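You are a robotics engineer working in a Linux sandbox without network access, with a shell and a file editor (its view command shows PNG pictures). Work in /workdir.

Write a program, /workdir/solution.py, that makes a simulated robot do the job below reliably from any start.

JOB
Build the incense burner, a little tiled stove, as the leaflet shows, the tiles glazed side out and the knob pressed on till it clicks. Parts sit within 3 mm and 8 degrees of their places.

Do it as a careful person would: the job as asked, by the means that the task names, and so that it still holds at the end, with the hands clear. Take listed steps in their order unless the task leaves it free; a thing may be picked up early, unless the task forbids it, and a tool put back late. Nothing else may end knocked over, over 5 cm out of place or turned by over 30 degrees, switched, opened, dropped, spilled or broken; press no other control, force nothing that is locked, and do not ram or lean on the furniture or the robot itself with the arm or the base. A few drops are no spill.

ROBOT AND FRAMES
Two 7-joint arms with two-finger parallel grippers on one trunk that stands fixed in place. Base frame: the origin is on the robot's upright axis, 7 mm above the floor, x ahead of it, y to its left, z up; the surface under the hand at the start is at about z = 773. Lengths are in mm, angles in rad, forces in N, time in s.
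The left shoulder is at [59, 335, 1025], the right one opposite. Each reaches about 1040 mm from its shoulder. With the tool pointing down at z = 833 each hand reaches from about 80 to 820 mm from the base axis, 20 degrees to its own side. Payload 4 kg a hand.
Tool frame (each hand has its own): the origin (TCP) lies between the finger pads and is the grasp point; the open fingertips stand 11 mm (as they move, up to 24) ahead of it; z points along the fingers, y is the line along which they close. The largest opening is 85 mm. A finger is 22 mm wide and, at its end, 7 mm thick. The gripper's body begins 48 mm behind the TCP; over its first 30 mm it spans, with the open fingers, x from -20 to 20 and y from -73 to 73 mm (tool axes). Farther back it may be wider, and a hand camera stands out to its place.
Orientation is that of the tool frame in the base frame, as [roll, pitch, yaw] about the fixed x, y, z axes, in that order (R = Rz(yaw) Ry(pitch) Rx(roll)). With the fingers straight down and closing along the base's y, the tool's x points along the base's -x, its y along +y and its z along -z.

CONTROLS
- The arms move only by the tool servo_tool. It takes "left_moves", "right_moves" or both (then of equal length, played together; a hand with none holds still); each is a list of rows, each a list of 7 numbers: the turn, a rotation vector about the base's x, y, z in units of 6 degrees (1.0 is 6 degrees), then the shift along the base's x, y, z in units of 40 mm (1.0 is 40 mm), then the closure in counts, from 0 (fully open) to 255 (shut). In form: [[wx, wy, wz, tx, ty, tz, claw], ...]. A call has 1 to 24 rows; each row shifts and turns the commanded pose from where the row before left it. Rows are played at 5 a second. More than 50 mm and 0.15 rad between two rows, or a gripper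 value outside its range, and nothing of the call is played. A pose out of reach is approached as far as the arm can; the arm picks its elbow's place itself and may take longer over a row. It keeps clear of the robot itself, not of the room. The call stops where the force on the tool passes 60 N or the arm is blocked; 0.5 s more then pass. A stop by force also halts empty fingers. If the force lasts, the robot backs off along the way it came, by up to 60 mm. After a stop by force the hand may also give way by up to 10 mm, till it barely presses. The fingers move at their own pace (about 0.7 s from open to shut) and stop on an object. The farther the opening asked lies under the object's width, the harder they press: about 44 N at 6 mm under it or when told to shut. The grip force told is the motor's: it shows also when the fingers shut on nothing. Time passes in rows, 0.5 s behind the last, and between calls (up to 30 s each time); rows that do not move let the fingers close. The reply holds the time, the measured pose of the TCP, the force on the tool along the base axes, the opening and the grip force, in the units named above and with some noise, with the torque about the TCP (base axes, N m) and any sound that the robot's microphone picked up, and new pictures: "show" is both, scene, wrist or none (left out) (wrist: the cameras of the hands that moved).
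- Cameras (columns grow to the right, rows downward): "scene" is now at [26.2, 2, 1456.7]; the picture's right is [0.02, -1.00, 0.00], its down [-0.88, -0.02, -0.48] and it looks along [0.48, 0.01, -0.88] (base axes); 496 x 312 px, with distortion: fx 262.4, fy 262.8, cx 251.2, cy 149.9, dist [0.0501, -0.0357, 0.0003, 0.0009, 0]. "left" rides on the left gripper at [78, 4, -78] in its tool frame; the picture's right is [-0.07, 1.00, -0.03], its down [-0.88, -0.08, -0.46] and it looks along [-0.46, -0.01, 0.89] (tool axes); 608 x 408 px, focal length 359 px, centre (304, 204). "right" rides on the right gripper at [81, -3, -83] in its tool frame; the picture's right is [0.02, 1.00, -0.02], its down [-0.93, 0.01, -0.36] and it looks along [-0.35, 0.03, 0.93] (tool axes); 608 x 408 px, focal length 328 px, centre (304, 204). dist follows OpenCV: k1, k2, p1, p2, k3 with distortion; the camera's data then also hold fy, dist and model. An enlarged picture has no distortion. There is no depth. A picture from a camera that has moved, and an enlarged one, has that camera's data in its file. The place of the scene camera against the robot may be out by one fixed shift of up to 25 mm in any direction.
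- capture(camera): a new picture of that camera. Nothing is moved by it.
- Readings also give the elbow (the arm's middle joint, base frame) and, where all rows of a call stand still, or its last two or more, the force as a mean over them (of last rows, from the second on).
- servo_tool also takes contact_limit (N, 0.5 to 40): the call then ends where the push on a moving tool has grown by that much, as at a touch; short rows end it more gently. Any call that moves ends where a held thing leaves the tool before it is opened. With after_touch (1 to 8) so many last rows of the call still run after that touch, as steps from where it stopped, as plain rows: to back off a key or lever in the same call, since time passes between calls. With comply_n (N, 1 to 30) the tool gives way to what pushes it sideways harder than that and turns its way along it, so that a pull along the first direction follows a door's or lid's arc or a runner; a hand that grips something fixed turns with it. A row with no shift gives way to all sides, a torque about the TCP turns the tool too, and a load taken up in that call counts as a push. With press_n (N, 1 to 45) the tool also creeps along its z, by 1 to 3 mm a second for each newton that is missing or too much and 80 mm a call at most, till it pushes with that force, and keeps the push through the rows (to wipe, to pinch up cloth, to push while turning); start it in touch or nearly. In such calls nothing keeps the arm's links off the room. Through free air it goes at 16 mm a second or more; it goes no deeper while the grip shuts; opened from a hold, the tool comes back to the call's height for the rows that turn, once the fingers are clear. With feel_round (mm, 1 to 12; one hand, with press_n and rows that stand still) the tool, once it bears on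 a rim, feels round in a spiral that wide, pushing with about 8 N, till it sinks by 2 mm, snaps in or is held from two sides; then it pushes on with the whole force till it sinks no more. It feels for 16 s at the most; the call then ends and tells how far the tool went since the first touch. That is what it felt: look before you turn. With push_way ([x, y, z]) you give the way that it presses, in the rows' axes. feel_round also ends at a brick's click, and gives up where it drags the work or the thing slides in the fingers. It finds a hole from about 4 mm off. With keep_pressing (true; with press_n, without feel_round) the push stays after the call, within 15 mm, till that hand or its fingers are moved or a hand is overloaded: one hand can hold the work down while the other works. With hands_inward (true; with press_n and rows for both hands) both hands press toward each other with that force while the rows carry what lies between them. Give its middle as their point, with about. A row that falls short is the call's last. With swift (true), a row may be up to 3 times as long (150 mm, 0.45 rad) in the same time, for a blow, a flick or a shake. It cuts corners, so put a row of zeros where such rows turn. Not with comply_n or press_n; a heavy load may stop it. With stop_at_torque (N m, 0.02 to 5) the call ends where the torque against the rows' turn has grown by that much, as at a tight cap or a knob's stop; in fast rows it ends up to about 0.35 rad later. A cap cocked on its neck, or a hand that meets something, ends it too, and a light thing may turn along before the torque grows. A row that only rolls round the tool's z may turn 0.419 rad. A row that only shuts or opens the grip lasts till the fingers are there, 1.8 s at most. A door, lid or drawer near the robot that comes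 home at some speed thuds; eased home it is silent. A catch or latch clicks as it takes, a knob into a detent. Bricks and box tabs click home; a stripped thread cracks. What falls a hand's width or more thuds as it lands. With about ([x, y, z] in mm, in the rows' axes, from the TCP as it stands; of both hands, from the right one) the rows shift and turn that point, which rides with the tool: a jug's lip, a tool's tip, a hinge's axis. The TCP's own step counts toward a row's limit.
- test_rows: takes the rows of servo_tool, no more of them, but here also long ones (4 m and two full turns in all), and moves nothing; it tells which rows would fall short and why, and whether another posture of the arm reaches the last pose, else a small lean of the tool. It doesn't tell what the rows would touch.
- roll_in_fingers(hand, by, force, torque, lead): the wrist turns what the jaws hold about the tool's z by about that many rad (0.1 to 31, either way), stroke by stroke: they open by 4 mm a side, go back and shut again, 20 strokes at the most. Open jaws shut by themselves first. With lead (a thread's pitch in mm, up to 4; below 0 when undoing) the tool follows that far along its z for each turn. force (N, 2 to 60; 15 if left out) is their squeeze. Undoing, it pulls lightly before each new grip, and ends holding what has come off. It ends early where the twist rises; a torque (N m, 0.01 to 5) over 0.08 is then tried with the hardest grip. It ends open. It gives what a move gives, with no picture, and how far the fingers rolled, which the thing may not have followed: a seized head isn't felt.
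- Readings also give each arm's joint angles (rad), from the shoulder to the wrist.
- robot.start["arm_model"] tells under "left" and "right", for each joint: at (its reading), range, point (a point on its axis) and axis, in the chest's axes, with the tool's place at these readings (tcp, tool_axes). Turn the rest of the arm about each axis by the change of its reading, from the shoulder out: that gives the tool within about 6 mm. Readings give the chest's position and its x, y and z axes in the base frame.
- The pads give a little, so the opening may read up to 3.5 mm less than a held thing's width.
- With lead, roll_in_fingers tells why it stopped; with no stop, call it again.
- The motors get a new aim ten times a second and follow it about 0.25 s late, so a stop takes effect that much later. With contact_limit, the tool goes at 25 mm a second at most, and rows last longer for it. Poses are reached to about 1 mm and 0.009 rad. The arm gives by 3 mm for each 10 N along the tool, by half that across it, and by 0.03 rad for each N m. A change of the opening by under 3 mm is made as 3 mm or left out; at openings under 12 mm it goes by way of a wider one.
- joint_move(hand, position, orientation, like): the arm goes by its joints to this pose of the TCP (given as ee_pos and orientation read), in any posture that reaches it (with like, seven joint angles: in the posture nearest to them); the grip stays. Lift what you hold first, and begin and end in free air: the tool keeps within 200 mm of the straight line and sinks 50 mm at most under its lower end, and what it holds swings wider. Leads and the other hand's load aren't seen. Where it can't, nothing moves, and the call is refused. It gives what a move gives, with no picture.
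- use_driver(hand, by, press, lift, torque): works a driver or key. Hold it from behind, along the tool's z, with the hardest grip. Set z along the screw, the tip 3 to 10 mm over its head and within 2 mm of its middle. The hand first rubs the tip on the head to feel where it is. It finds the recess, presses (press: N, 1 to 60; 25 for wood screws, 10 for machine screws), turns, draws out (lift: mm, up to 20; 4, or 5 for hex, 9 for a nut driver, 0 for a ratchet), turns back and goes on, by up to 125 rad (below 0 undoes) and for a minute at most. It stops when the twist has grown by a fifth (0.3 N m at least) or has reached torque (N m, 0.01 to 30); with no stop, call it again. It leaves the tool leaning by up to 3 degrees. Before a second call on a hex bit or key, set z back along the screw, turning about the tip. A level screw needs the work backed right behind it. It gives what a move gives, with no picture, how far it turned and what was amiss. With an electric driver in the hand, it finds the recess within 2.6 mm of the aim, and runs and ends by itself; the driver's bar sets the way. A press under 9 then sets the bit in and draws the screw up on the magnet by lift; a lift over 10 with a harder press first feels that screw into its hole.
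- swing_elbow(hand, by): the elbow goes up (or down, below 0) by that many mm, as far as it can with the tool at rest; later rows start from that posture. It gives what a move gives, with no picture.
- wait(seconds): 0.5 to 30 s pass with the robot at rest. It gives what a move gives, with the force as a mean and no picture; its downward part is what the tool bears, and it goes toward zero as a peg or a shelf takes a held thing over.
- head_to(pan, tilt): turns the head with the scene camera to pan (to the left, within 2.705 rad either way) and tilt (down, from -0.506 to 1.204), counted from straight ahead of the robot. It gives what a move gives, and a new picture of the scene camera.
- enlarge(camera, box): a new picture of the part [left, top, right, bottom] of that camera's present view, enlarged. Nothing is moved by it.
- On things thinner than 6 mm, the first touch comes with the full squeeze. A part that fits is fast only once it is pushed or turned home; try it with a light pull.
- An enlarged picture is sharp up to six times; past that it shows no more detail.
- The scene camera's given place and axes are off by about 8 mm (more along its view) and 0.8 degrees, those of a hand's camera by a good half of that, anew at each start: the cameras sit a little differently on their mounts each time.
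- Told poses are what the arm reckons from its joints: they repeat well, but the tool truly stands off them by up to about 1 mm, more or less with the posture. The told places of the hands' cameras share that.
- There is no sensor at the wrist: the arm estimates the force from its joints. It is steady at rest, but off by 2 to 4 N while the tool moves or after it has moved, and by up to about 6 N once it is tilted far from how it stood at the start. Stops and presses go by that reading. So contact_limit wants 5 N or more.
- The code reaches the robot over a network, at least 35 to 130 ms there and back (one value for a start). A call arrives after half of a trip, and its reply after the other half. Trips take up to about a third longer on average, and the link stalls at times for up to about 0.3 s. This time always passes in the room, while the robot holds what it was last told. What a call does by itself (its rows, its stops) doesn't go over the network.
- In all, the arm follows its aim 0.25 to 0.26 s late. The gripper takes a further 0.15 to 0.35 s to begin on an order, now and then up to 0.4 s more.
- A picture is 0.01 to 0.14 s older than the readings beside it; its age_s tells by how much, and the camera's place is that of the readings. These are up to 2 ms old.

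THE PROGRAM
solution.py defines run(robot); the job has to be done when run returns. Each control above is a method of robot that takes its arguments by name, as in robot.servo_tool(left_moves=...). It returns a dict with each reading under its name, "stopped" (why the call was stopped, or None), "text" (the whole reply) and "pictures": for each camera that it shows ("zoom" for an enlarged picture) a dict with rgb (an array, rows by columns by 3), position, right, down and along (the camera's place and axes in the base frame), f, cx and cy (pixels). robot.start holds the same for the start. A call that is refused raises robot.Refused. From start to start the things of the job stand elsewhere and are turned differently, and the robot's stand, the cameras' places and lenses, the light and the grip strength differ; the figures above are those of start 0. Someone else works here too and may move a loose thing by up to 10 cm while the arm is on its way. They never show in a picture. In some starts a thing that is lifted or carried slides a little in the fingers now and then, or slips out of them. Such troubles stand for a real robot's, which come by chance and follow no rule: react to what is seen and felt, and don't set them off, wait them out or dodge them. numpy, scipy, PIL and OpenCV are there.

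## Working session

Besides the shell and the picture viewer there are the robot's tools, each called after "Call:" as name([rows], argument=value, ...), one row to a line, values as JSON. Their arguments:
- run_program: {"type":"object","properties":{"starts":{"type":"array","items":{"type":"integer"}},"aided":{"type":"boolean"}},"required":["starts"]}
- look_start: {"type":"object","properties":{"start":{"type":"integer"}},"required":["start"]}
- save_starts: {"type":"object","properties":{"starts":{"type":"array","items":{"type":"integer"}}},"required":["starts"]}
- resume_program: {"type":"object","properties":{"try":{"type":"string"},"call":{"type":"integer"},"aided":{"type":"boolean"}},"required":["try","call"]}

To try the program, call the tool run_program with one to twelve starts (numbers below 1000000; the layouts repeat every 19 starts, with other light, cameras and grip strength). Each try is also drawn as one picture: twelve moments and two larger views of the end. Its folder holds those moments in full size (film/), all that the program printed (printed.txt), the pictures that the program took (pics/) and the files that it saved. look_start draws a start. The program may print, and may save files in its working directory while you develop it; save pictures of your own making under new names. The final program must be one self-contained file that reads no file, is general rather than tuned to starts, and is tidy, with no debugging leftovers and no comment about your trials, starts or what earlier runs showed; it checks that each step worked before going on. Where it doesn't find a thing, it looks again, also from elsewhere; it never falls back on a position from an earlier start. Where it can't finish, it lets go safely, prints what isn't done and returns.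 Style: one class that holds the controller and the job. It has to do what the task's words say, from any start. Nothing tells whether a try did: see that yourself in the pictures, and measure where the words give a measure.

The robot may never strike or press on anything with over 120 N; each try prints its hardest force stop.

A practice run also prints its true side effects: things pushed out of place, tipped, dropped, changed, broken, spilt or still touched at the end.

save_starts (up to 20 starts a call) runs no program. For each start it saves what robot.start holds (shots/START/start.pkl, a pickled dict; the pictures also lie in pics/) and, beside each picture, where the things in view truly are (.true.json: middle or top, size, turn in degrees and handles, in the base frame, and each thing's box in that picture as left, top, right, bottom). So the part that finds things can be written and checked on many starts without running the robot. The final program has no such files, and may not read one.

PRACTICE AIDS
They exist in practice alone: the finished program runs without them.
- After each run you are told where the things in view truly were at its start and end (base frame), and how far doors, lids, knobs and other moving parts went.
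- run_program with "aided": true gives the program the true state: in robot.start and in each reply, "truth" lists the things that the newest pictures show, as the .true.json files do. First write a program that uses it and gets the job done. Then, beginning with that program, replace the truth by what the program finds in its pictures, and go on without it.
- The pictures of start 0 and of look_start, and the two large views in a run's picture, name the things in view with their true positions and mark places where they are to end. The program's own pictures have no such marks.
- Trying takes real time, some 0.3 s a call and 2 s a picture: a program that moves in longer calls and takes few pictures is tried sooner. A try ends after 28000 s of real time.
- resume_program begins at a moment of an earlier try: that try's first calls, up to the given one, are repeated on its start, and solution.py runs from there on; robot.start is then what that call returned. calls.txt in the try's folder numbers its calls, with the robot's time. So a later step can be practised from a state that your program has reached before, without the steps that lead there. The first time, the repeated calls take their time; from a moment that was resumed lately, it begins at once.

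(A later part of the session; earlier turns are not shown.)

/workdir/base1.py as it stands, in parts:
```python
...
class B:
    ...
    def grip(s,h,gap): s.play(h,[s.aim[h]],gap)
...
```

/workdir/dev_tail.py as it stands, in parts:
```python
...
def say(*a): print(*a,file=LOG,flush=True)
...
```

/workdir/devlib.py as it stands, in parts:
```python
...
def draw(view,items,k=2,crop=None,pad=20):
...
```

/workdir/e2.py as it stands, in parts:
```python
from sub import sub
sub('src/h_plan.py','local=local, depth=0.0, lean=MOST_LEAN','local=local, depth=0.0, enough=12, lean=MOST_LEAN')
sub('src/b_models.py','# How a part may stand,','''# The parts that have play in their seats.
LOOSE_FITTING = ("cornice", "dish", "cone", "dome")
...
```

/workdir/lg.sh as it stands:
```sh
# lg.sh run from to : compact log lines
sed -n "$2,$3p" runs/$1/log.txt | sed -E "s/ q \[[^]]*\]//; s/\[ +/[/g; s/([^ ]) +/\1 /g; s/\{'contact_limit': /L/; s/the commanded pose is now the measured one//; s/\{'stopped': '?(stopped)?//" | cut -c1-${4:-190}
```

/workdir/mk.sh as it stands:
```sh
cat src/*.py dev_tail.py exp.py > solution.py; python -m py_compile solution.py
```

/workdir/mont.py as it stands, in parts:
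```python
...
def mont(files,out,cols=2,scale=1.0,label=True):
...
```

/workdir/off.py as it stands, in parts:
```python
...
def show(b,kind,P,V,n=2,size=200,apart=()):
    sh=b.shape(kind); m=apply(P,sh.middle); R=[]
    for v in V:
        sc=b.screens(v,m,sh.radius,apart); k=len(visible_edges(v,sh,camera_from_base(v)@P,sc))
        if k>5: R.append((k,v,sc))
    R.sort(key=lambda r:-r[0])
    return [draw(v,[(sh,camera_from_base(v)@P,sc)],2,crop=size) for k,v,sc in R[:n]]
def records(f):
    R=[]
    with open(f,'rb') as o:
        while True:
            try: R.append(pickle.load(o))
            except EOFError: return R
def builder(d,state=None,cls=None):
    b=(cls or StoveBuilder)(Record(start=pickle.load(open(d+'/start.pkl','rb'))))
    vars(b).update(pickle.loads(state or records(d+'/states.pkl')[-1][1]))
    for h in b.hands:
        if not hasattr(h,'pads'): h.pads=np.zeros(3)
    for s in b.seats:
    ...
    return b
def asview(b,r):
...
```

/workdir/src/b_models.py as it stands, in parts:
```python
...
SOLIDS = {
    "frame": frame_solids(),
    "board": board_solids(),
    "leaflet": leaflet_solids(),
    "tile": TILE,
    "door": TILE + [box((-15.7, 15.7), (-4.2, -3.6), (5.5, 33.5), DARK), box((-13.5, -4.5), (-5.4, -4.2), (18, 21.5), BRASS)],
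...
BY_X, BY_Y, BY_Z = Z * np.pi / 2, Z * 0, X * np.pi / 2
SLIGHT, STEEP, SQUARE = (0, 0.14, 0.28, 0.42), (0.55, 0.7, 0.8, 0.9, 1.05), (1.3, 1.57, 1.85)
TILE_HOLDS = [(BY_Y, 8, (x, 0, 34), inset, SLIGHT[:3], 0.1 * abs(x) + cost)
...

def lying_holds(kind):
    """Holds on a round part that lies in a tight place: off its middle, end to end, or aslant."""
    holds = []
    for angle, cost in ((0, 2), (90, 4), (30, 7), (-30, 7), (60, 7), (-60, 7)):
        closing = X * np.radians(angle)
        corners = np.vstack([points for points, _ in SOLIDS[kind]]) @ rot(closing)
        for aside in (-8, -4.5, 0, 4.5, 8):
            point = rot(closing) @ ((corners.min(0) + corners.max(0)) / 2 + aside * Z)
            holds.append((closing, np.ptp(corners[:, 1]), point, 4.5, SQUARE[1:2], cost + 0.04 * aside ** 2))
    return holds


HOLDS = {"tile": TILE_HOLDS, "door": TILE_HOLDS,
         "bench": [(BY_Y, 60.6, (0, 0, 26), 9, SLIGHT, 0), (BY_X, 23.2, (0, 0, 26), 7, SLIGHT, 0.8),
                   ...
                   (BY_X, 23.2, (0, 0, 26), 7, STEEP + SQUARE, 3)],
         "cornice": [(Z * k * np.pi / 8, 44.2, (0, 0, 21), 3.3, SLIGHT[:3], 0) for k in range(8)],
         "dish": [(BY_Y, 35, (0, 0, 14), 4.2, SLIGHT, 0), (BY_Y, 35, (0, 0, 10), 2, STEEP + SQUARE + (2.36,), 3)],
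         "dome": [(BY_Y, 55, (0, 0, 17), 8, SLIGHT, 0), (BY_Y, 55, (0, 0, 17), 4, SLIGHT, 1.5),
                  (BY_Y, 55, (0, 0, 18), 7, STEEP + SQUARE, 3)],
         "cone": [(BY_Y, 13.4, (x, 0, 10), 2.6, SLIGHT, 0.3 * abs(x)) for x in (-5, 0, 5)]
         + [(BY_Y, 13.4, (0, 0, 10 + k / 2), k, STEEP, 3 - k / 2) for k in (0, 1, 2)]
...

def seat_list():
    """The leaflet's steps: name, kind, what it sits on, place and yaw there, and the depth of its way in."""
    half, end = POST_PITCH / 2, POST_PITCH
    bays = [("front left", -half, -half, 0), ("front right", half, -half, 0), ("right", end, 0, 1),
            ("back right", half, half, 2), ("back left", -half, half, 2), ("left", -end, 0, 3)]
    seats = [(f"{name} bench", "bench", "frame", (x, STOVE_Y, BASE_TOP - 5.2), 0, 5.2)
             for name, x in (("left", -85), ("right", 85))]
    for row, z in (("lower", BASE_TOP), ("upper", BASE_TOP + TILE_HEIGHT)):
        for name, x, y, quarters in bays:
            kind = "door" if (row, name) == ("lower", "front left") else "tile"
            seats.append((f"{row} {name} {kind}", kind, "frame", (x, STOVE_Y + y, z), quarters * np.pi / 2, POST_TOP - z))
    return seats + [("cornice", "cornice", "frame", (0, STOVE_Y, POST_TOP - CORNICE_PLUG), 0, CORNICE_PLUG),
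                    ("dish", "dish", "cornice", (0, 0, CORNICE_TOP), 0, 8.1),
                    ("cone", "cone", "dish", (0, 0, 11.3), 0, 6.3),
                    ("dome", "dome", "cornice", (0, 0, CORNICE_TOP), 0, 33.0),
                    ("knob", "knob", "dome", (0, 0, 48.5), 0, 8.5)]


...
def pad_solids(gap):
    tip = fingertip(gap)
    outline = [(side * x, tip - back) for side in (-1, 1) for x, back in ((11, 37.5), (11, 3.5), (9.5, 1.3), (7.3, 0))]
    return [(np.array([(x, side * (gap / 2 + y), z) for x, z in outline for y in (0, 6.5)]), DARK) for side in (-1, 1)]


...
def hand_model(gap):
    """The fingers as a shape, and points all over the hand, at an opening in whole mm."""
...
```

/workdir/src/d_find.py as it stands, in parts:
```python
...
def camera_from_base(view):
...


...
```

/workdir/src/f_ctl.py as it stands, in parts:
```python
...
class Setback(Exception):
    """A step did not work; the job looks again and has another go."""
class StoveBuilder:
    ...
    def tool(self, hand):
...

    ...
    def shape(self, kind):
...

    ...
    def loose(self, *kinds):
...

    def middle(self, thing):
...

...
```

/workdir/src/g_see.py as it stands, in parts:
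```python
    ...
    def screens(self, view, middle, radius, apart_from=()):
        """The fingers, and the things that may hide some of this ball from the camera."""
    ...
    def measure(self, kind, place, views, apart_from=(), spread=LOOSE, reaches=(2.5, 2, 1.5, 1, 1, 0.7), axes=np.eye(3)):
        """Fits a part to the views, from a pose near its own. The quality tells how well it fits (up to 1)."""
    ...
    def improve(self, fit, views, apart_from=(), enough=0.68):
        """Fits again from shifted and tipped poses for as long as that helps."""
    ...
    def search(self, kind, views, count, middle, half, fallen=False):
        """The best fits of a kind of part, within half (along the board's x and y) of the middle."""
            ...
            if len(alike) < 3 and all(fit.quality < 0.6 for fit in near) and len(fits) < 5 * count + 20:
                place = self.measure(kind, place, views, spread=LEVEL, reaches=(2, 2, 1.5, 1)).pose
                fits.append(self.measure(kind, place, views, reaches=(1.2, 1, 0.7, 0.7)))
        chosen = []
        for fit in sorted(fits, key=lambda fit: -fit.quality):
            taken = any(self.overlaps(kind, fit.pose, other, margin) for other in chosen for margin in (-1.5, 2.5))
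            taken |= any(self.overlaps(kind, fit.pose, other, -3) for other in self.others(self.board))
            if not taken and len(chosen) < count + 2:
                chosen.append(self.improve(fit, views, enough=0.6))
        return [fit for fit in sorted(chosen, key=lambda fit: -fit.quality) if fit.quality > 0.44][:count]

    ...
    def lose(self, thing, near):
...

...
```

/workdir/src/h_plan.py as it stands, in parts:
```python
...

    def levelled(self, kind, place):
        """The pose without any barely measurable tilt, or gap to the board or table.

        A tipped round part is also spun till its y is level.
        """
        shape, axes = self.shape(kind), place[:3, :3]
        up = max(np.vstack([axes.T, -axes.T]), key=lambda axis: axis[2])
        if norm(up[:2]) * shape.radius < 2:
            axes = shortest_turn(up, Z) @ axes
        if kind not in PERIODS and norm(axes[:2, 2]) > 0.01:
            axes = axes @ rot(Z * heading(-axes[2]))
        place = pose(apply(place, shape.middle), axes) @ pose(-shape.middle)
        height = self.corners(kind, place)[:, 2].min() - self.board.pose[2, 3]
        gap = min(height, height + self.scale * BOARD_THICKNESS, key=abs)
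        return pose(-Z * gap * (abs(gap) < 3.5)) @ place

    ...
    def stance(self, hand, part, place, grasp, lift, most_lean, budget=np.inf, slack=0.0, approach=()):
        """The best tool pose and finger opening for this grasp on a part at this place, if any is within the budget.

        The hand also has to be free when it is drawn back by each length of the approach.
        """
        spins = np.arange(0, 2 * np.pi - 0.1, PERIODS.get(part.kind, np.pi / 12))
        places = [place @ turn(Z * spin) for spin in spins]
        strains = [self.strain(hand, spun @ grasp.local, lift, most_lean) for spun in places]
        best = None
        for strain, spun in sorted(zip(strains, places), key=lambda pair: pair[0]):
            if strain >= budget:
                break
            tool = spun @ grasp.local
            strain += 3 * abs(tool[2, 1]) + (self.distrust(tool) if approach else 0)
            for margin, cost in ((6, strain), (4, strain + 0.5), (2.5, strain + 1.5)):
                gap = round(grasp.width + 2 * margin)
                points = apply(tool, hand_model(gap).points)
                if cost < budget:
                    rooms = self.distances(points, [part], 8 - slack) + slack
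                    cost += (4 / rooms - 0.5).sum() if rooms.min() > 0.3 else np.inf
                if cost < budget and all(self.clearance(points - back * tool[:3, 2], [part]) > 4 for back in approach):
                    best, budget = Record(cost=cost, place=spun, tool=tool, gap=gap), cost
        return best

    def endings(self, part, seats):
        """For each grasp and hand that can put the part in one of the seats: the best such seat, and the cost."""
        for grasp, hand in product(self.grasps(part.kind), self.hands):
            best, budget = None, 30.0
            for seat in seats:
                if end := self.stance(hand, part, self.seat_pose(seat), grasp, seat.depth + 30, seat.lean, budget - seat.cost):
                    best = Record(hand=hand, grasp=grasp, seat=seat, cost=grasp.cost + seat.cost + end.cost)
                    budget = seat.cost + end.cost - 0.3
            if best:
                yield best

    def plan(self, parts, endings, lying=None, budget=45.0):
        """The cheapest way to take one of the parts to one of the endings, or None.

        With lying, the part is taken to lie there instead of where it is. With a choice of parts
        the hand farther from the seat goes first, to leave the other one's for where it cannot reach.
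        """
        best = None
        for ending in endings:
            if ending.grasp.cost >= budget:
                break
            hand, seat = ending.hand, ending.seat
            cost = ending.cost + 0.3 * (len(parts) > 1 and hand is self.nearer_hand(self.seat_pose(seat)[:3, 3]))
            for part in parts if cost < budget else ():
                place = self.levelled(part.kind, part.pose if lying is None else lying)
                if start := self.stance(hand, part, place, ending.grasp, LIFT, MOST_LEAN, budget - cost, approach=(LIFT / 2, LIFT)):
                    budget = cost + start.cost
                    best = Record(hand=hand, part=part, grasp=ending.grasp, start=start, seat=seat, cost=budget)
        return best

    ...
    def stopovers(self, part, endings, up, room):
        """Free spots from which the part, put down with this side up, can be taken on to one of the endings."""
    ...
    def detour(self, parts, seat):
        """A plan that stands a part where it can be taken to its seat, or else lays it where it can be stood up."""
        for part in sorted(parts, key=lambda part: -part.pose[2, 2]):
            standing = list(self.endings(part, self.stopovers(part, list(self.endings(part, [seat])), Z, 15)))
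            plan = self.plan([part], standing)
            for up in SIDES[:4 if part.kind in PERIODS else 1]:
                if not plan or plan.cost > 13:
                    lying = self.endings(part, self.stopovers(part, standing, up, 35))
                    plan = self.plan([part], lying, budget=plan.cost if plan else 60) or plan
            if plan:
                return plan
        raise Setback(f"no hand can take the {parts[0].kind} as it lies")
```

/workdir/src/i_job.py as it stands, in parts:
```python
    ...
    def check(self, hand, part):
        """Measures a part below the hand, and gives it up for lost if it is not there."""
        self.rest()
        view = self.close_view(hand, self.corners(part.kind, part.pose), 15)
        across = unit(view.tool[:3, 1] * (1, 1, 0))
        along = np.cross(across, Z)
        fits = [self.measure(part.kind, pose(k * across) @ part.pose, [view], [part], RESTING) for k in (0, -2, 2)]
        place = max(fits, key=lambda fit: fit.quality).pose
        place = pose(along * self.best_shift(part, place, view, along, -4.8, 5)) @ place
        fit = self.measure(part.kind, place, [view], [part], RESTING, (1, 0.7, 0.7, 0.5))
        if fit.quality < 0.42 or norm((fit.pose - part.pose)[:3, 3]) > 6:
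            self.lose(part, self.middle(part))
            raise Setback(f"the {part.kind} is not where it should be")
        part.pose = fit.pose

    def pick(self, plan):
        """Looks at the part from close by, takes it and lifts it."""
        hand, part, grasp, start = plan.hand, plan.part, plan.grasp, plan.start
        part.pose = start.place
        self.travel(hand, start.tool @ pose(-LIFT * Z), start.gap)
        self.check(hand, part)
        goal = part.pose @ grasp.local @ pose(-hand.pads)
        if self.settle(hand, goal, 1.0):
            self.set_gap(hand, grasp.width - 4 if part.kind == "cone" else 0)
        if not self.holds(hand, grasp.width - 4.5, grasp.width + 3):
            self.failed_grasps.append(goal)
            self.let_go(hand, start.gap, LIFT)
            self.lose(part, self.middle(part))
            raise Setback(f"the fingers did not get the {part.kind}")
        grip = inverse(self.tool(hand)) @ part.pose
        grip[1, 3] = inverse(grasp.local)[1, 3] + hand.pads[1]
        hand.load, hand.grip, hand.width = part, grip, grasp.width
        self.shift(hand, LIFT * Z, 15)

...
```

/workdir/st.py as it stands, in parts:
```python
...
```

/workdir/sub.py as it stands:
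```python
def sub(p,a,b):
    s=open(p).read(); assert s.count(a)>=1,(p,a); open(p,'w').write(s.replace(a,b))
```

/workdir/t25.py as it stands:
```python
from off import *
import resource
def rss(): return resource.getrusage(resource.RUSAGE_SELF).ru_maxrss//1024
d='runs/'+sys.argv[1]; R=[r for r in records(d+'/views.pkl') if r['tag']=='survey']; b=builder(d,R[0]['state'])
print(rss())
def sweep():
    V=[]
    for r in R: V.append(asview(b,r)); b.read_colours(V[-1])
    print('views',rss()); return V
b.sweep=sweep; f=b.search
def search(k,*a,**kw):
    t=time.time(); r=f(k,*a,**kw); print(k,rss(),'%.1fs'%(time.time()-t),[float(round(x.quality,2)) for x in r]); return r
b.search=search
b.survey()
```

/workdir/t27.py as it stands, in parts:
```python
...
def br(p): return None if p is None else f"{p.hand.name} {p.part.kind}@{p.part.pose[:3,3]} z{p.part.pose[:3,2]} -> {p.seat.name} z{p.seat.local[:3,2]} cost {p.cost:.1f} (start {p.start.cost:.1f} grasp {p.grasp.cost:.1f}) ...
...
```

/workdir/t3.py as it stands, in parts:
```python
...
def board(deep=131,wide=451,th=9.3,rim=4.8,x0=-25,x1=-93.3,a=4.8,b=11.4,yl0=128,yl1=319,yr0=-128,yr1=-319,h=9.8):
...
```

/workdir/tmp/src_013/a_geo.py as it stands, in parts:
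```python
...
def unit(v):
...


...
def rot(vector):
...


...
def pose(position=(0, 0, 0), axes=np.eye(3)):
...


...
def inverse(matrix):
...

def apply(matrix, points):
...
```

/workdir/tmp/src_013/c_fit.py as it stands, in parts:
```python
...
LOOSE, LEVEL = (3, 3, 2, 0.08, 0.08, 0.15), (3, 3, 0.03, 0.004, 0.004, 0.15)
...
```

View /workdir/tmp/a.png

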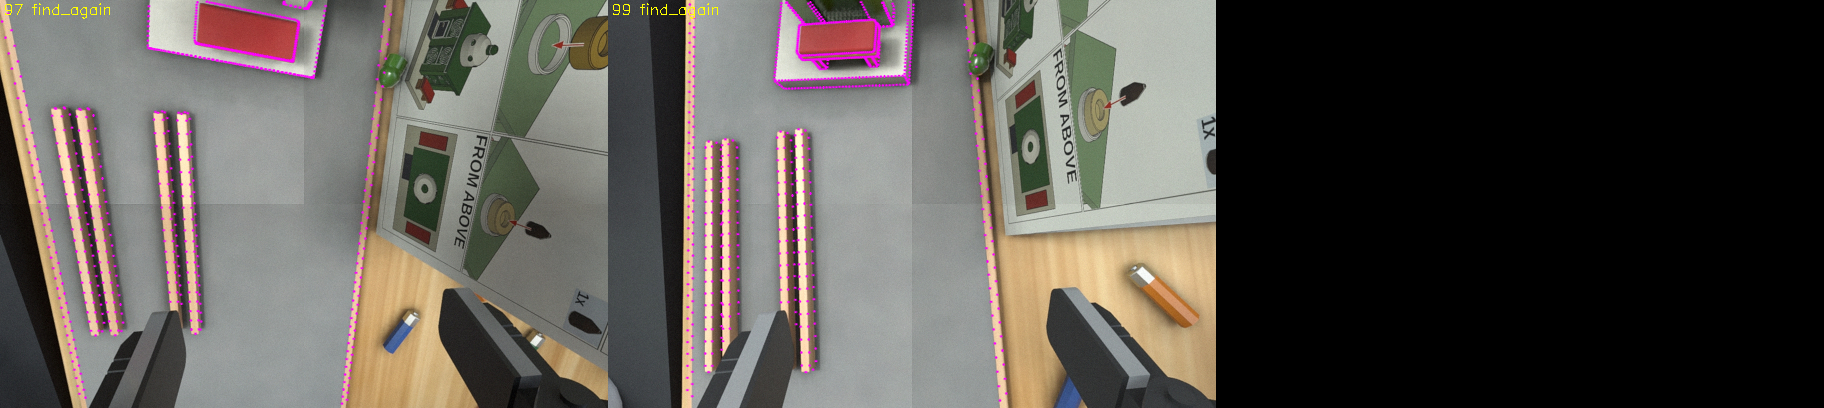

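```bash
cd /workdir; for r in runs/015_start*; do echo $r $(grep "= sight_load" $r/log.txt | awk '$3>2.2{printf "%s ", $3}') " grip" $(grep -o "gap 1[56]\.[0-9] [0-9.]*" $r/log.txt | tail -1); done
cat > t31.py <<'E'
from vw import *
np.set_printoptions(precision=1,suppress=True,linewidth=200)
ims=[]
for d in sorted(glob.glob('runs/015_*'))+['runs/013_start%d'%k for k in (0,2,5)]:
    for r in records(d+'/views.pkl'):
        if r['tag']!='put': continue
        b=builder(d,r['state']); h=[h for h in b.hands if h.name==r['hand']][0]
        if h.load and h.load.kind=='knob' and 0.4<-h.grip[2,2]<0.9:
            v=asview(b,r); P=v.tool@h.grip
            f=b.improve(b.measure('knob',P,[v],[h.load],(2,.5,.01,.01,.1,.01),axes=v.tool[:3,:3]),[v],[h.load],0.3)
            print(d,r['n'],b.readings[h.name+'_grip_force'],(inverse(v.tool)@(f.pose-P))[:3,3],'%.2f'%f.quality, h.grip[:3,3],h.grip[:3,2])
            sh=b.shape('knob'); ims.append(draw(v,[(sh,camera_from_base(v)@P,b.screens(v,apply(P,sh.middle),sh.radius,[h.load]))],2,crop=300,pad=90))
mont(ims,'tmp/a.png',4)
E
python t31.py
```

```text
runs/015_start20  grip gap 16.0 55.4
runs/015_start21 5.20 10.00 3.61  grip gap 16.0 22.1
runs/015_start24 3.10  grip gap 15.1 42.8
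runs/015_start25 2.77 3.60 5.60 4.80  grip gap 16.3 91.5
runs/015_start26 2.31 4.80 3.21  grip gap 15.6 79.8
runs/015_start27 4.41  grip gap 15.2 57.0
runs/015_start20 86 55.6 [ 0.3 -0.   0.6] 0.76 [-6.8 -0.6 29.7] [ 0.8 -0.  -0.6]
runs/015_start21 84 22.0 [-0.5 -0.   0.1] 0.68 [-9.2 -0.1 27.8] [ 0.9 -0.  -0.5]
runs/015_start24 79 42.7 [-0.1 -0.   0.7] 0.78 [-7.3  0.1 29.9] [ 0.8 -0.  -0.6]
runs/015_start24 80 43.3 [ 0.7 -0.1  0.7] 0.76 [-9.7  0.1 31.9] [ 0.8 -0.  -0.6]
runs/015_start26 80 79.3 [-0.2 -0.1  0.7] 0.74 [-7.6 -0.1 30. ] [ 0.8  0.  -0.6]
runs/015_start27 85 56.8 [-0.5  0.1  0.8] 0.74 [-7.8 -0.1 30.2] [ 0.8  0.  -0.6]
runs/013_start0 104 43.6 [0.9 0.2 0.2] 0.62 [-7.9  0.  30.9] [ 0.8  0.  -0.6]
runs/013_start2 77 91.0 [-0.3 -0.1  0.3] 0.74 [-8.6  0.  29.7] [ 0.9 -0.  -0.5]
runs/013_start5 117 93.6 [-0.5 -0.   0.6] 0.70 [-7.8  0.  29.9] [ 0.8  0.  -0.6]
```

View /workdir/tmp/a.png

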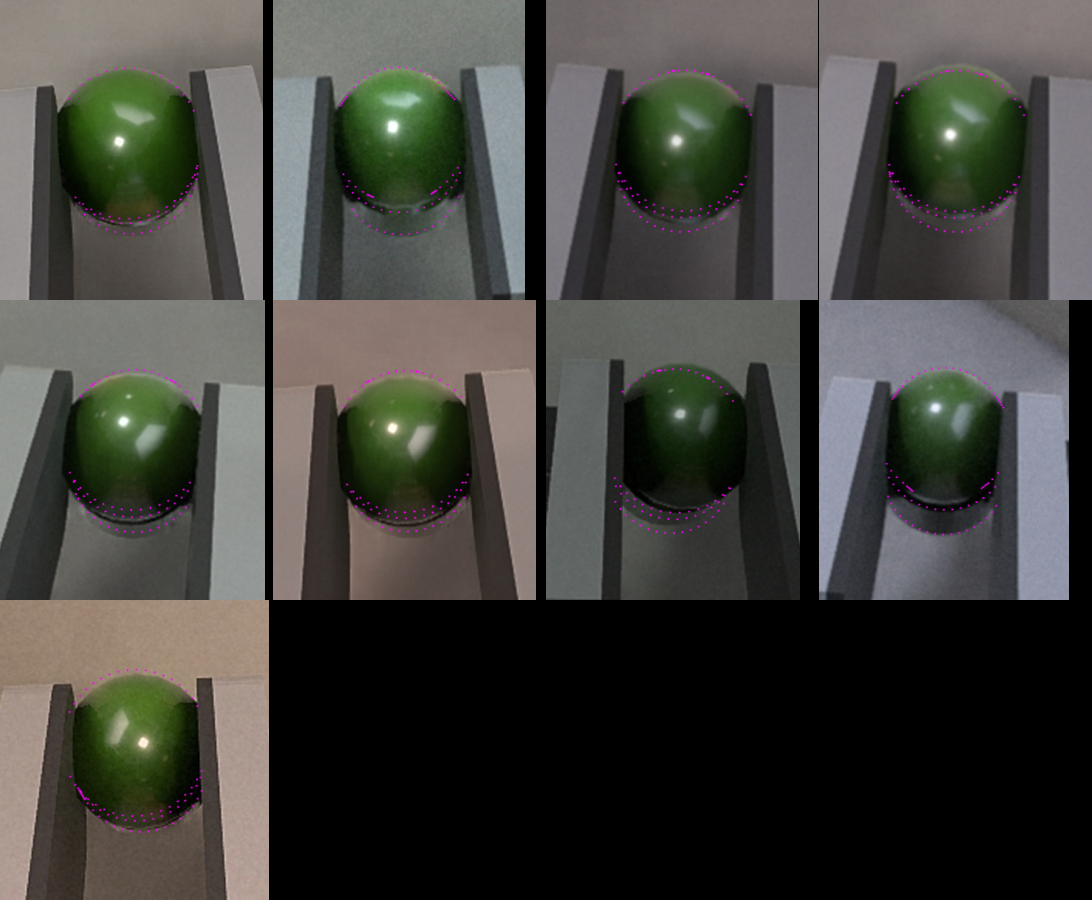

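```bash
cd /workdir; cat > e3.py <<'E'
from sub import sub
f='src/b_models.py'
a=open(f).read(); i=a.index('def lying_holds(kind)'); j=a.index('HOLDS = {"tile"')
a=a[:i]+'''def lying_holds(kind, radius):
    """Holds on a small round part that lies on its side, all as deep as the board allows.

    The first are aslant, to stand it up. The others are for tight places: off its middle, end to end, or askew.
    """
    def corner(lean):
        return max(x * np.sin(lean) - back * np.cos(lean) for x, back in PAD_OUTLINE)

    holds = []
    for pitch in STEEP:
        inset = (radius - 0.7 - corner(np.pi / 2 - pitch)) / np.sin(pitch)
        holds.append((BY_Y, 2 * radius, (0, 0, 0.5 + inset * np.cos(pitch) + corner(pitch)), inset, [pitch], 2))
    for (angle, cost), aside in product(((0, 2), (90, 4), (30, 7), (-30, 7), (60, 7), (-60, 7)), (-8, -4.5, 0, 4.5, 8)):
        closing = X * np.radians(angle)
        corners = np.vstack([points for points, _ in SOLIDS[kind]]) @ rot(closing)
        point = rot(closing) @ (np.ptp(corners[:, 1]) / 2 * Y + corners.min(0) * Y + (9 * np.cos(closing[0]) + aside) * Z)
        for pitches, spare, extra in (([1.57], 1, 0), ([1.25, 1.9], 3.5, 16), ([0.9, 2.25], 5, 20)):
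            holds.append((closing, np.ptp(corners[:, 1]), point, radius - spare, pitches, cost + extra + 0.04 * aside ** 2))
    return holds


'''+a[j:]
i=a.index('         "cone": [(BY_Y, 13.4'); j=a.index('def seat_list')
a=a[:i]+'''         "cone": [(BY_Y, 13.4, (x, 0, 10), inset, SLIGHT, 0.3 * abs(x) + cost)
                  for x in (-5, 0, 5) for inset, cost in ((4, 0), (2, 5))] + lying_holds("cone", 6.7),
         "knob": [(BY_Y, 15.7, (0, 0, 9), 5.5, SLIGHT[:2], 0)] + lying_holds("knob", 7.85)}


'''+a[j:]
open(f,'w').write(a)
sub(f,'44.2, (0, 0, 21), 3.3, SLIGHT[:3], 0) for k in range(8)]','44.2, (0, 0, 21), 4.3 - 8 * pitch, [pitch], 5 * pitch)\n                     for k in range(8) for pitch in SLIGHT[:3]]')
sub(f,'"dish": [(BY_Y, 35, (0, 0, 14), 4.2, SLIGHT, 0), (BY_Y','"dish": [(BY_Y, 35, (0, 0, 14), 5.5, SLIGHT, 0), (BY_Y, 35, (0, 0, 14), 3, SLIGHT, 4),\n                  (BY_Y')
sub(f,'''SLIGHT, STEEP, SQUARE =''','''# Half a finger pad's outline: how far each corner is from its middle line, and behind its tip.
PAD_OUTLINE = ((11, 37.5), (11, 3.5), (9.5, 1.3), (7.3, 0))
SLIGHT, STEEP, SQUARE =''')
sub(f,'for x, back in ((11, 37.5), (11, 3.5), (9.5, 1.3), (7.3, 0))]','for x, back in PAD_OUTLINE]')
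f='src/h_plan.py'
sub(f,'points = apply(tool, hand_model(gap).points)\n','points = apply(tool, hand_model(gap).points) + 1.5 * Z  # a light touch from above does no harm\n')
sub(f,'''    def endings(self, part, seats):''','''    def endings(self, part, seats, dislike=10.0):''')
sub(f,'''            for seat in seats:
                if end :=''','''            for seat in seats if grasp.cost < dislike else ():
                if end :=''')
sub(f,'self.stopovers(part, standing, up, 35))','self.stopovers(part, standing, up, 35), np.inf)')
sub(f,'budget=plan.cost if plan else 60)','budget=plan.cost if plan else 80)')
sub(f,'''            if ending.grasp.cost >= budget:
                break
            hand, seat = ending.hand, ending.seat
''','''            hand, seat = ending.hand, ending.seat
            if ending.grasp.cost + seat.cost / 2 >= budget:
                break
''')
sub(f,'''    def levelled(self, kind, place):''','''    def levelled(self, kind, place, slack=2.0):''')
sub(f,'shape.radius < 2:','shape.radius < slack:')
sub(f,'''        raise Setback(f"no hand can take''','''        self.lose(parts[0], self.middle(parts[0]))
        raise Setback(f"no hand can take''')
f='src/g_see.py'
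sub(f,'''                chosen.append(self.improve(fit, views, enough=0.6))''','''                flat = self.measure(kind, self.levelled(kind, fit.pose, 12), views, spread=LEVEL)
                chosen.append(self.improve(max(fit, flat, key=lambda fit: fit.quality), views, enough=0.6))''')
f='src/i_job.py'
sub(f,'if fit.quality < 0.42 or','if max(fit.quality, fit.share - 0.35) < 0.42 or')
sub(f,'''grasp.width - 4 if part.kind == "cone" else 0)''','''grasp.width - 4 if part.kind == "cone" else 0)''')
E
python e3.py; cat > t32.py <<'E'
from t27 import *
b=builder('runs/015_start25'); k=b.loose('knob')[0]; seat=b.seats[-1]
t=time.time()
try: print(br(b.plan([k],b.endings(k,[seat]),budget=25) or b.detour([k],seat)),time.time()-t)
except Setback as e: print(e,time.time()-t)
E
(python t32.py > tmp/o1 2>&1; python t25.py 015_start25 2>&1 | grep -i "bench\|peak" | head -5 >> tmp/o1) & python t27.py 5 6 > tmp/o2 2>&1; wait; cat tmp/o1 tmp/o2
```

```text
left knob@[513.3 -68.4 786.6] z[-0.5 -0.9  0. ] -> free spot z[-0. -1.  0.] cost 37.5 (start 1.8 grasp 26.8) w24.2 gap36 lean 9 69.63889694213867
bench 379 5.2s [0.64, 0.63]
5 608 right knob@[ 629.3 -369.3  784.8] z[-0.6 -0.8  0. ] -> free spot z[-1.  0.  0.] cost 19.6 (start 0.8 grasp 9.1) w22.8 gap35 lean 0 18s
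5 608 left knob@[ 595.  -239.5  790.7] z[-1.   0.1  0. ] -> free spot z[0. 0. 1.] cost 8.5 (start 1.9 grasp 3.3) w15.1 gap27 lean 38 8s
5 608 left knob@[578.9 -97.6 783. ] z[0. 0. 1.] -> knob z[0. 0. 1.] cost 0.2 (start 0.2 grasp 0.0) w15.1 gap27 lean 0 0s
6 458 right knob@[ 439.2 -228.1  786.9] z[-0.  1.  0.] -> free spot z[-1.  0.  0.] cost 13.0 (start 0.7 grasp 3.3) w16.2 gap28 lean 0 17s
6 458 left knob@[ 458.7 -127.8  787.6] z[-1.   0.1  0. ] -> free spot z[0. 0. 1.] cost 8.1 (start 1.7 grasp 3.3) w16.0 gap28 lean 38 9s
6 458 right knob@[ 458.7 -127.8  779.6] z[ 0. -0.  1.] -> knob z[0. 0. 1.] cost 0.2 (start 0.2 grasp 0.0) w16.0 gap28 lean 0 0s
```

```bash
cd /workdir; cat > t33.py <<'E'
from off import *
np.set_printoptions(precision=2,suppress=True,linewidth=200)
d='runs/015_start25'; R=[r for r in records(d+'/views.pkl') if r['tag']=='survey']
b=builder(d,records(d+'/states.pkl')[0][1]); V=[asview(b,r) for r in R]
old=b.loose('bench'); b.things=[t for t in b.things if t.kind in('frame','board','leaflet','cornice','dome')]
for f in b.search('bench',V,2,apply(b.board.pose,30*X),(200,570)): print(f.quality,f.share,f.pose[:3,3],f.pose[:3,2])
ims=show(b,'bench',old[1].pose,V,4,280)
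P=b.levelled('bench',old[1].pose,12)
for dx in (0,1.5,3):
    f=b.measure('bench',pose(dx*unit(np.array([.14,.08,0])))@P,V,spread=LEVEL); print(f.quality,f.share,f.pose[:3,3],f.pose[:3,2])
ims+=show(b,'bench',f.pose,V,4,280)
mont(ims,'tmp/a.png',4)
E
python t33.py
```

```text
0.6399434939145366 0.6648120947524432 [ 282.29 -318.86  779.55] [-0.01 -0.03  1.  ]
0.6308227663476005 0.6640385463953401 [270.68  74.78 780.46] [0.03 0.04 1.  ]
0.5963834819556736 0.6251399583082933 [270.77  75.28 779.73] [-0.  0.  1.]
0.5885414892808879 0.6158006668090821 [271.06  75.62 779.73] [ 0. -0.  1.]
0.5967333534595507 0.6244532823562622 [271.1   75.65 779.73] [ 0. -0.  1.]
```

View /workdir/tmp/a.png

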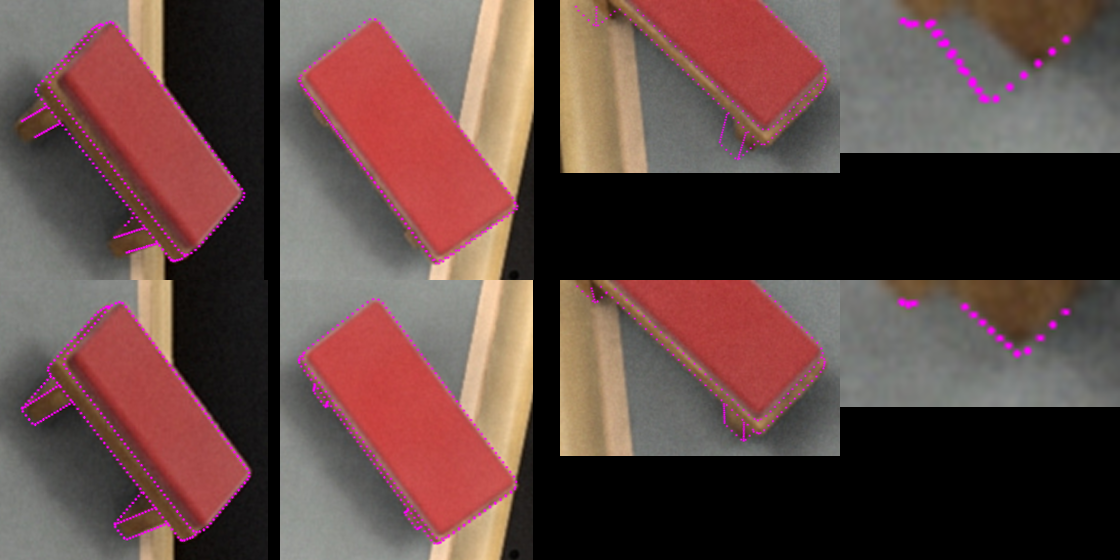

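```bash
cd /workdir; cat > e4.py <<'E'
from sub import sub
sub('src/g_see.py','''                flat = self.measure(kind, self.levelled(kind, fit.pose, 12), views, spread=LEVEL)
                chosen.append(self.improve(max(fit, flat, key=lambda fit: fit.quality), views, enough=0.6))''',
'''                fit = self.improve(fit, views, enough=0.6)
                flat = self.measure(kind, self.levelled(kind, fit.pose, 10), views, spread=LEVEL)
                chosen.append(flat if flat.quality > max(fit.quality - 0.08, 0.5) else fit)''')
E
python e4.py; python t33.py | head -2
cat > exp.py <<'E'

DROP=dict(tile=.2,door=.4,bench=.3,cornice=.5,dish=.5,cone=.5,dome=.5,knob=.5)
class Dropper(Dev):
    armed=None
    def pick(self,plan):
        if not hasattr(self,'rng'): self.rng=np.random.default_rng(int(self.hands[0].focal*1000)+SEED); self.dropped={}
        super().pick(plan)
        k=plan.part.kind; name=next(s.name for s in self.seats if not s.done)
        self.armed=name not in self.dropped and self.rng.random()<DROP[k]
        self.dropped[name]=1
    def play(self,hand,path,gap=None,**o):
        if self.armed and hand.load and len(path)>3:
            self.armed=False; n=int(self.rng.integers(1,len(path))); load,hand.load=hand.load,None
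            super().play(hand,path[:n]); say('DROP',load.kind,self.tool(hand)[:3,3],n,len(path))
            super().play(hand,(path[n:]+path[-1:]*3)[:3],hand.width+14); hand.load=load
            return super().play(hand,[hand.aim],0)
        return super().play(hand,path,gap,**o)
    def persist(self,step,done,tries):
        return super().persist(step,done,min(tries,6)) or True
SEED=1
Dev=Dropper
E
cp exp.py exp_drop.py; sh mk.sh
```

```text
0.6317838574477384 0.6578628008638449 [ 282.16 -319.2   779.73] [-0. -0.  1.]
0.5905453453049114 0.6182546854019165 [271.09  75.64 779.73] [ 0. -0.  1.]
```

Call:
run_program(starts=[19,22,23,45,46])

```text
start 19: the program ran to its end; ended at 797 s after 468 calls; force stops 0; side effects: none; picture: runs/016_start19/film.png
truly, at the start (base frame, mm): model stove frame middle [490.0, 16.0, 831.0], turned 161.0 degrees; model bench middle [519.0, 258.0, 798.0], turned -3.0 degrees; model bench middle [590.0, -389.0, 798.0], turned 32.0 degrees; fire door tile middle [395.0, -204.0, 802.0], turned 87.0 degrees; stove tile middle [399.0, 254.0, 802.0], turned 82.0 degrees; stove tile middle [403.0, 316.0, 802.0], turned 71.0 degrees; stove tile middle [399.0, -137.0, 802.0], turned 87.0 degrees; stove tile middle [417.0, 175.0, 802.0], turned 87.0 degrees; stove tile middle [391.0, -270.0, 802.0], turned 87.0 degrees; stove tile middle [485.0, 171.0, 802.0], turned 87.0 degrees; stove tile middle [462.0, 245.0, 802.0], turned 89.0 degrees; stove tile middle [493.0, 304.0, 802.0], turned 87.0 degrees; stove tile middle [448.0, -136.0, 802.0], turned 78.0 degrees; stove tile middle [464.0, -208.0, 802.0], turned 87.0 degrees; stove tile middle [460.0, -274.0, 802.0], turned 87.0 degrees; stove cornice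 middle [603.0, 349.0, 794.0], turned 130.0 degrees
truly, at the end (base frame, mm): model stove frame middle [491.0, 16.0, 831.0], turned 161.0 degrees; model bench middle [408.0, 36.0, 809.0], turned -19.0 degrees; stove tile middle [505.0, -27.0, 818.0], turned -20.0 degrees; stove tile middle [453.0, -9.0, 818.0], turned -19.0 degrees; stove tile middle [540.0, -11.0, 859.0], turned 71.0 degrees; stove tile middle [522.0, 25.0, 859.0], turned 161.0 degrees; stove tile middle [436.0, 26.0, 818.0], turned -109.0 degrees; stove tile middle [437.0, 26.0, 859.0], turned -109.0 degrees; stove tile middle [505.0, -27.0, 859.0], turned -19.0 degrees; stove tile middle [453.0, -9.0, 859.0], turned -19.0 degrees; stove tile middle [540.0, -11.0, 818.0], turned 71.0 degrees; stove cornice middle [489.0, 8.0, 886.0], turned 160.0 degrees; incense dish middle [488.0, 8.0, 898.0], turned 111.0 degrees; incense cone middle [487.0, 8.0, 913.0], turned -123.0 degrees; stove dome middle [490.0, 9.0, 918.0], turned 72.0 degrees; dome knob middle [490.0, 9.0, 950.0], turned -151.0 degrees
The incense burner is built.

start 22: the program ran to its end; ended at 883 s after 509 calls; force stops 0; side effects: none; picture: runs/016_start22/film.png
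truly, at the start (base frame, mm): model stove frame middle [400.0, 83.0, 839.0], turned 175.0 degrees; model bench middle [251.0, 436.0, 807.0], turned -144.0 degrees; model bench middle [310.0, -301.0, 807.0], turned -85.0 degrees; fire door tile middle [302.0, -149.0, 811.0], turned -86.0 degrees; stove tile middle [269.0, 295.0, 811.0], turned 94.0 degrees; stove tile middle [264.0, 361.0, 811.0], turned 94.0 degrees; stove tile middle [297.0, -82.0, 811.0], turned 94.0 degrees; stove tile middle [274.0, 229.0, 811.0], turned -86.0 degrees; stove tile middle [307.0, -215.0, 811.0], turned 94.0 degrees; stove tile middle [342.0, 234.0, 811.0], turned 94.0 degrees; stove tile middle [337.0, 300.0, 811.0], turned 94.0 degrees; stove tile middle [333.0, 366.0, 811.0], turned 94.0 degrees; stove tile middle [365.0, -77.0, 811.0], turned 94.0 degrees; stove tile middle [370.0, -144.0, 811.0], turned 94.0 degrees; stove tile middle [397.0, -199.0, 811.0], turned 89.0 degrees; stove cornice middle [438.0, 427.0, 802.0], turned -76.0 degrees
truly, at the end (base frame, mm): model stove frame middle [400.0, 83.0, 839.0], turned 175.0 degrees; model bench middle [315.0, 83.0, 817.0], turned -5.0 degrees; stove tile middle [345.0, 80.0, 826.0], turned -95.0 degrees; stove tile middle [344.0, 80.0, 867.0], turned -95.0 degrees; stove cornice middle [400.0, 74.0, 894.0], turned 175.0 degrees; stove dome middle [399.0, 74.0, 926.0], turned 94.0 degrees; dome knob middle [399.0, 74.0, 959.0], turned 86.0 degrees; candle lighter trigger button middle [474.0, -467.0, 806.0], slid to -0.0 (shut 0.0, open 3.0); candle lighter middle [483.0, -474.0, 792.0], turned -128.0 degrees; lid middle [595.0, 661.0, 871.0], turned 69.0 degrees; raclette cheese slice middle [366.0, -695.0, 797.0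], turned 158.0 degrees; raclette cheese slice middle [425.0, -732.0, 797.0], turned 153.0 degrees; snack board middle [425.0, -732.0, 787.0], turned 152.0 degrees; honey jar middle [595.0, 661.0, 828.0], turned 69.0 degrees; raclette pan middle [568.0, -613.0, 792.0], turned -71.0 degrees; dark morris piece middle [464.0, 772.0, 800.0], turned 94.0 degrees
truly, parts that move: candle lighter trigger button slides from 0 (shut) to 3 (open) mm: -0 at the start, -0 to -0 on the way, -0 at the end
the fingers did not get the dish
The incense burner is built.

start 23: the program ran to its end; ended at 827 s after 466 calls; force stops 0; side effects: none; picture: runs/016_start23/film.png
truly, at the start (base frame, mm): model stove frame middle [507.0, 147.0, 843.0], turned -87.0 degrees; model bench middle [482.0, -198.0, 810.0], turned -14.0 degrees; fire door tile middle [432.0, 319.0, 814.0], turned 94.0 degrees; stove tile middle [382.0, 375.0, 814.0], turned 110.0 degrees; stove tile middle [382.0, 305.0, 814.0], turned 103.0 degrees; stove tile middle [353.0, 450.0, 814.0], turned -86.0 degrees; stove tile middle [388.0, -73.0, 814.0], turned 94.0 degrees; stove tile middle [392.0, -141.0, 814.0], turned 94.0 degrees; stove tile middle [383.0, -5.0, 814.0], turned -86.0 degrees; stove tile middle [427.0, 386.0, 814.0], turned 94.0 degrees; stove tile middle [422.0, 454.0, 814.0], turned 95.0 degrees; stove tile middle [453.0, -1.0, 814.0], turned 94.0 degrees; stove tile middle [458.0, -69.0, 814.0], turned 94.0 degrees; stove tile middle [462.0, -136.0, 814.0], turned 94.0 degrees; stove cornice middle [527.0, 437.0, 805.0], turned 160.0 degrees; incense dish middle [538.0, -131.0, 802.0], turned 1.0 degrees
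truly, at the end (base frame, mm): model stove frame middle [507.0, 146.0, 843.0], turned -87.0 degrees; fire door tile middle [487.0, 173.0, 830.0], turned -87.0 degrees; stove tile middle [543.0, 176.0, 872.0], turned 93.0 degrees; stove tile middle [546.0, 120.0, 872.0], turned 93.0 degrees; stove tile middle [514.0, 202.0, 872.0], turned -177.0 degrees; stove tile middle [490.0, 118.0, 830.0], turned -87.0 degrees; stove tile middle [487.0, 173.0, 872.0], turned -87.0 degrees; stove tile middle [490.0, 117.0, 872.0], turned -88.0 degrees; stove tile middle [546.0, 120.0, 830.0], turned 92.0 degrees; stove cornice middle [517.0, 145.0, 899.0], turned 92.0 degrees; stove dome middle [518.0, 145.0, 932.0], turned -1.0 degrees; dome knob middle [518.0, 145.0, 965.0], turned 97.0 degrees; raclette cheese slice middle [516.0, -550.0, 800.0], turned 86.0 degrees; raclette cheese slice middle [499.0, -618.0, 800.0], turned 81.0 degrees; snack board middle [499.0, -618.0, 790.0], turned 80.0 degrees; candle lighter trigger button middle [495.0, -401.0, 809.0], slid to -0.0 (shut 0.0, open 3.0)
truly, parts that move: candle lighter trigger button slides from 0 (shut) to 3 (open) mm: -0 at the start, -0 to -0 on the way, -0 at the end
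The incense burner is built.

start 45: the program ran to its end; ended at 849 s after 510 calls; force stops 0; side effects: none; picture: runs/016_start45/film.png
truly, at the start (base frame, mm): model stove frame middle [532.0, 140.0, 833.0], turned -101.0 degrees; model bench middle [412.0, 257.0, 801.0], turned -61.0 degrees; model bench middle [394.0, -258.0, 801.0], turned 172.0 degrees; fire door tile middle [472.0, -121.0, 805.0], turned 92.0 degrees; stove tile middle [391.0, 372.0, 805.0], turned 92.0 degrees; stove tile middle [411.0, 430.0, 805.0], turned 102.0 degrees; stove tile middle [402.0, 5.0, 805.0], turned 92.0 degrees; stove tile middle [387.0, -59.0, 805.0], turned 88.0 degrees; stove tile middle [406.0, -123.0, 805.0], turned 92.0 degrees; stove tile middle [477.0, 294.0, 805.0], turned 80.0 degrees; stove tile middle [431.0, 377.0, 805.0], turned 102.0 degrees; stove tile middle [455.0, 438.0, 805.0], turned 92.0 degrees; stove tile middle [468.0, 7.0, 805.0], turned 91.0 degrees; stove tile middle [448.0, -62.0, 805.0], turned 94.0 degrees; stove tile middle [393.0, 308.0, 805.0], turned -90.0 degrees; stove cornice middle [593.0, 429.0, 797.0], turned 175.0 degrees
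truly, at the end (base frame, mm): model stove frame middle [532.0, 140.0, 833.0], turned -101.0 degrees; model bench middle [556.0, 219.0, 811.0], turned 79.0 degrees; model bench middle [525.0, 57.0, 811.0], turned -101.0 degrees; fire door tile middle [519.0, 169.0, 820.0], turned -101.0 degrees; stove tile middle [561.0, 107.0, 860.0], turned 79.0 degrees; stove tile middle [551.0, 190.0, 860.0], turned 169.0 degrees; stove tile middle [531.0, 86.0, 820.0], turned -11.0 degrees; stove tile middle [531.0, 86.0, 860.0], turned -11.0 degrees; stove tile middle [510.0, 117.0, 820.0], turned -100.0 degrees; stove tile middle [551.0, 190.0, 820.0], turned 170.0 degrees; stove tile middle [572.0, 159.0, 860.0], turned 79.0 degrees; stove tile middle [520.0, 169.0, 860.0], turned -101.0 degrees; stove tile middle [572.0, 159.0, 820.0], turned 79.0 degrees; stove tile middle [510.0, 117.0, 860.0], turned -100.0 degrees; stove tile middle [561.0, 107.0, 820.0], turned 79.0 degrees; stove cornice middle [541.0, 138.0, 886.0], turned 79.0 degrees
the fingers did not get the cone
The incense burner is built.

start 46: the program ran to its end; ended at 890 s after 500 calls; force stops 0; side effects: none; picture: runs/016_start46/film.png
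truly, at the start (base frame, mm): model stove frame middle [351.0, 112.0, 842.0], turned 4.0 degrees; model bench middle [358.0, 461.0, 811.0], turned 68.0 degrees; model bench middle [465.0, -322.0, 802.0], turned -1.0 degrees; fire door tile middle [343.0, 416.0, 814.0], turned -84.0 degrees; stove tile middle [287.0, -15.0, 814.0], turned 94.0 degrees; stove tile middle [292.0, -79.0, 814.0], turned 94.0 degrees; stove tile middle [296.0, -143.0, 814.0], turned 94.0 degrees; stove tile middle [355.0, 286.0, 814.0], turned 107.0 degrees; stove tile middle [307.0, 356.0, 814.0], turned 101.0 degrees; stove tile middle [353.0, -10.0, 814.0], turned 94.0 degrees; stove tile middle [357.0, -74.0, 814.0], turned 93.0 degrees; stove tile middle [362.0, -138.0, 814.0], turned 94.0 degrees; stove cornice middle [431.0, 344.0, 806.0], turned -171.0 degrees; incense dish middle [256.0, -185.0, 801.0], turned -2.0 degrees; incense cone middle [463.0, -83.0, 806.0], turned -98.0 degrees; stove dome middle [510.0, -181.0, 822.0], turned 154.0 degrees
truly, at the end (base frame, mm): model stove frame middle [350.0, 113.0, 842.0], turned 5.0 degrees; model bench middle [432.0, 128.0, 821.0], turned -175.0 degrees; fire door tile middle [326.0, 92.0, 830.0], turned 5.0 degrees; stove tile middle [374.0, 149.0, 869.0], turned -176.0 degrees; stove tile middle [297.0, 116.0, 830.0], turned -86.0 degrees; stove tile middle [374.0, 149.0, 830.0], turned -175.0 degrees; stove cornice middle [350.0, 121.0, 895.0], turned -175.0 degrees; stove dome middle [349.0, 120.0, 926.0], turned -52.0 degrees; dome knob middle [349.0, 120.0, 957.0], turned -67.0 degrees; raclette cheese slice middle [368.0, -567.0, 802.0], turned 105.0 degrees; raclette cheese slice middle [374.0, -636.0, 802.0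], turned 100.0 degrees; snack board middle [374.0, -636.0, 792.0], turned 99.0 degrees; candle lighter trigger button middle [476.0, -411.0, 810.0], slid to -0.0 (shut 0.0, open 3.0); candle lighter middle [487.0, -413.0, 797.0], turned -102.0 degrees; raclette cheese slice middle [381.0, -706.0, 802.0], turned 95.0 degrees; raclette pan middle [610.0, -537.0, 795.0], turned -116.0 degrees
truly, parts that move: candle lighter trigger button slides from 0 (shut) to 3 (open) mm: -0 at the start, -0 to -0 on the way, -0 at the end
The incense burner is built.
```

```bash
cd /workdir; grep -c Dropper solution.py; grep -c DROP runs/016_*/log.txt; ls runs/016_start19; for s in 22 45; do n=$(grep -n "did not get" runs/016_start$s/log.txt | head -1 | cut -d: -f1); sh lg.sh 016_start$s $((n-15)) $((n)) 170 | grep -v measure;  grep "= search" runs/016_start$s/log.txt | tail -1 | sed -E 's/ +/ /g'; done; python st.py 016 2>&1 | sed 's/016_start//; s/til\.[lr]([-0-9.]*)-\?[01]\.[0-9] //g' | cut -c1-420
```

```text
2
runs/016_start19/log.txt:0
runs/016_start22/log.txt:0
runs/016_start23/log.txt:0
runs/016_start45/log.txt:0
runs/016_start46/log.txt:0
calls.txt
film
film.png
log.txt
pics
printed.txt
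solution.py
19 
22 
23 
45 
46 sed: invalid option -- '1'
Usage: sed [OPTION]... {script-only-if-no-other-script} [input-file]...

  -n, --quiet, --silent
                 suppress automatic printing of pattern space
      --debug
                 annotate program execution
  -e script, --expression=script
                 add the script to the commands to be executed
  -f script-file, --file=script-file
                 add the contents of script-file to the commands to be executed
  --follow-symlinks
                 follow symlinks when processing in place
  -i[SUFFIX], --in-place[=SUFFIX]
                 edit files in place (makes backup if SUFFIX supplied)
  -l N, --line-length=N
                 specify the desired line-wrap length for the 'l' command
  --posix
                 disable all GNU extensions.
  -E, -r, --regexp-extended
                 use extended regular expressions in the script
                 (for portability use POSIX -E).
  -s, --separate
                 consider files as separate rather than as a single,
                 continuous long stream.
      --sandbox
                 operate in sandbox mode (disable e/r/w commands).
  -u, --unbuffered
                 load minimal amounts of data from the input files and flush
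                 the output buffers more often
  -z, --null-data
                 separate lines by NUL characters
      --help     display this help and exit
      --version  output version information and exit

If no -e, --expression, -f, or --file option is given, then the first
non-option argument is taken as the sed script to interpret.  All
remaining arguments are names of input files; if no input files are
specified, then the standard input is read.

GNU sed home page: <https://www.gnu.org/software/sed/>.
General help using GNU software: <https://www.gnu.org/gethelp/>.
sed: invalid option -- '1'
Usage: sed [OPTION]... {script-only-if-no-other-script} [input-file]...

  -n, --quiet, --silent
                 suppress automatic printing of pattern space
      --debug
                 annotate program execution
  -e script, --expression=script
                 add the script to the commands to be executed
  -f script-file, --file=script-file
                 add the contents of script-file to the commands to be executed
  --follow-symlinks
                 follow symlinks when processing in place
  -i[SUFFIX], --in-place[=SUFFIX]
                 edit files in place (makes backup if SUFFIX supplied)
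  -l N, --line-length=N
                 specify the desired line-wrap length for the 'l' command
  --posix
                 disable all GNU extensions.
  -E, -r, --regexp-extended
                 use extended regular expressions in the script
                 (for portability use POSIX -E).
  -s, --separate
                 consider files as separate rather than as a single,
                 continuous long stream.
      --sandbox
                 operate in sandbox mode (disable e/r/w commands).
  -u, --unbuffered
                 load minimal amounts of data from the input files and flush
                 the output buffers more often
  -z, --null-data
                 separate lines by NUL characters
      --help     display this help and exit
      --version  output version information and exit

If no -e, --expression, -f, or --file option is given, then the first
non-option argument is taken as the sed script to interpret.  All
remaining arguments are names of input files; if no input files are
specified, then the standard input is read.

GNU sed home page: <https://www.gnu.org/software/sed/>.
General help using GNU software: <https://www.gnu.org/gethelp/>.
```

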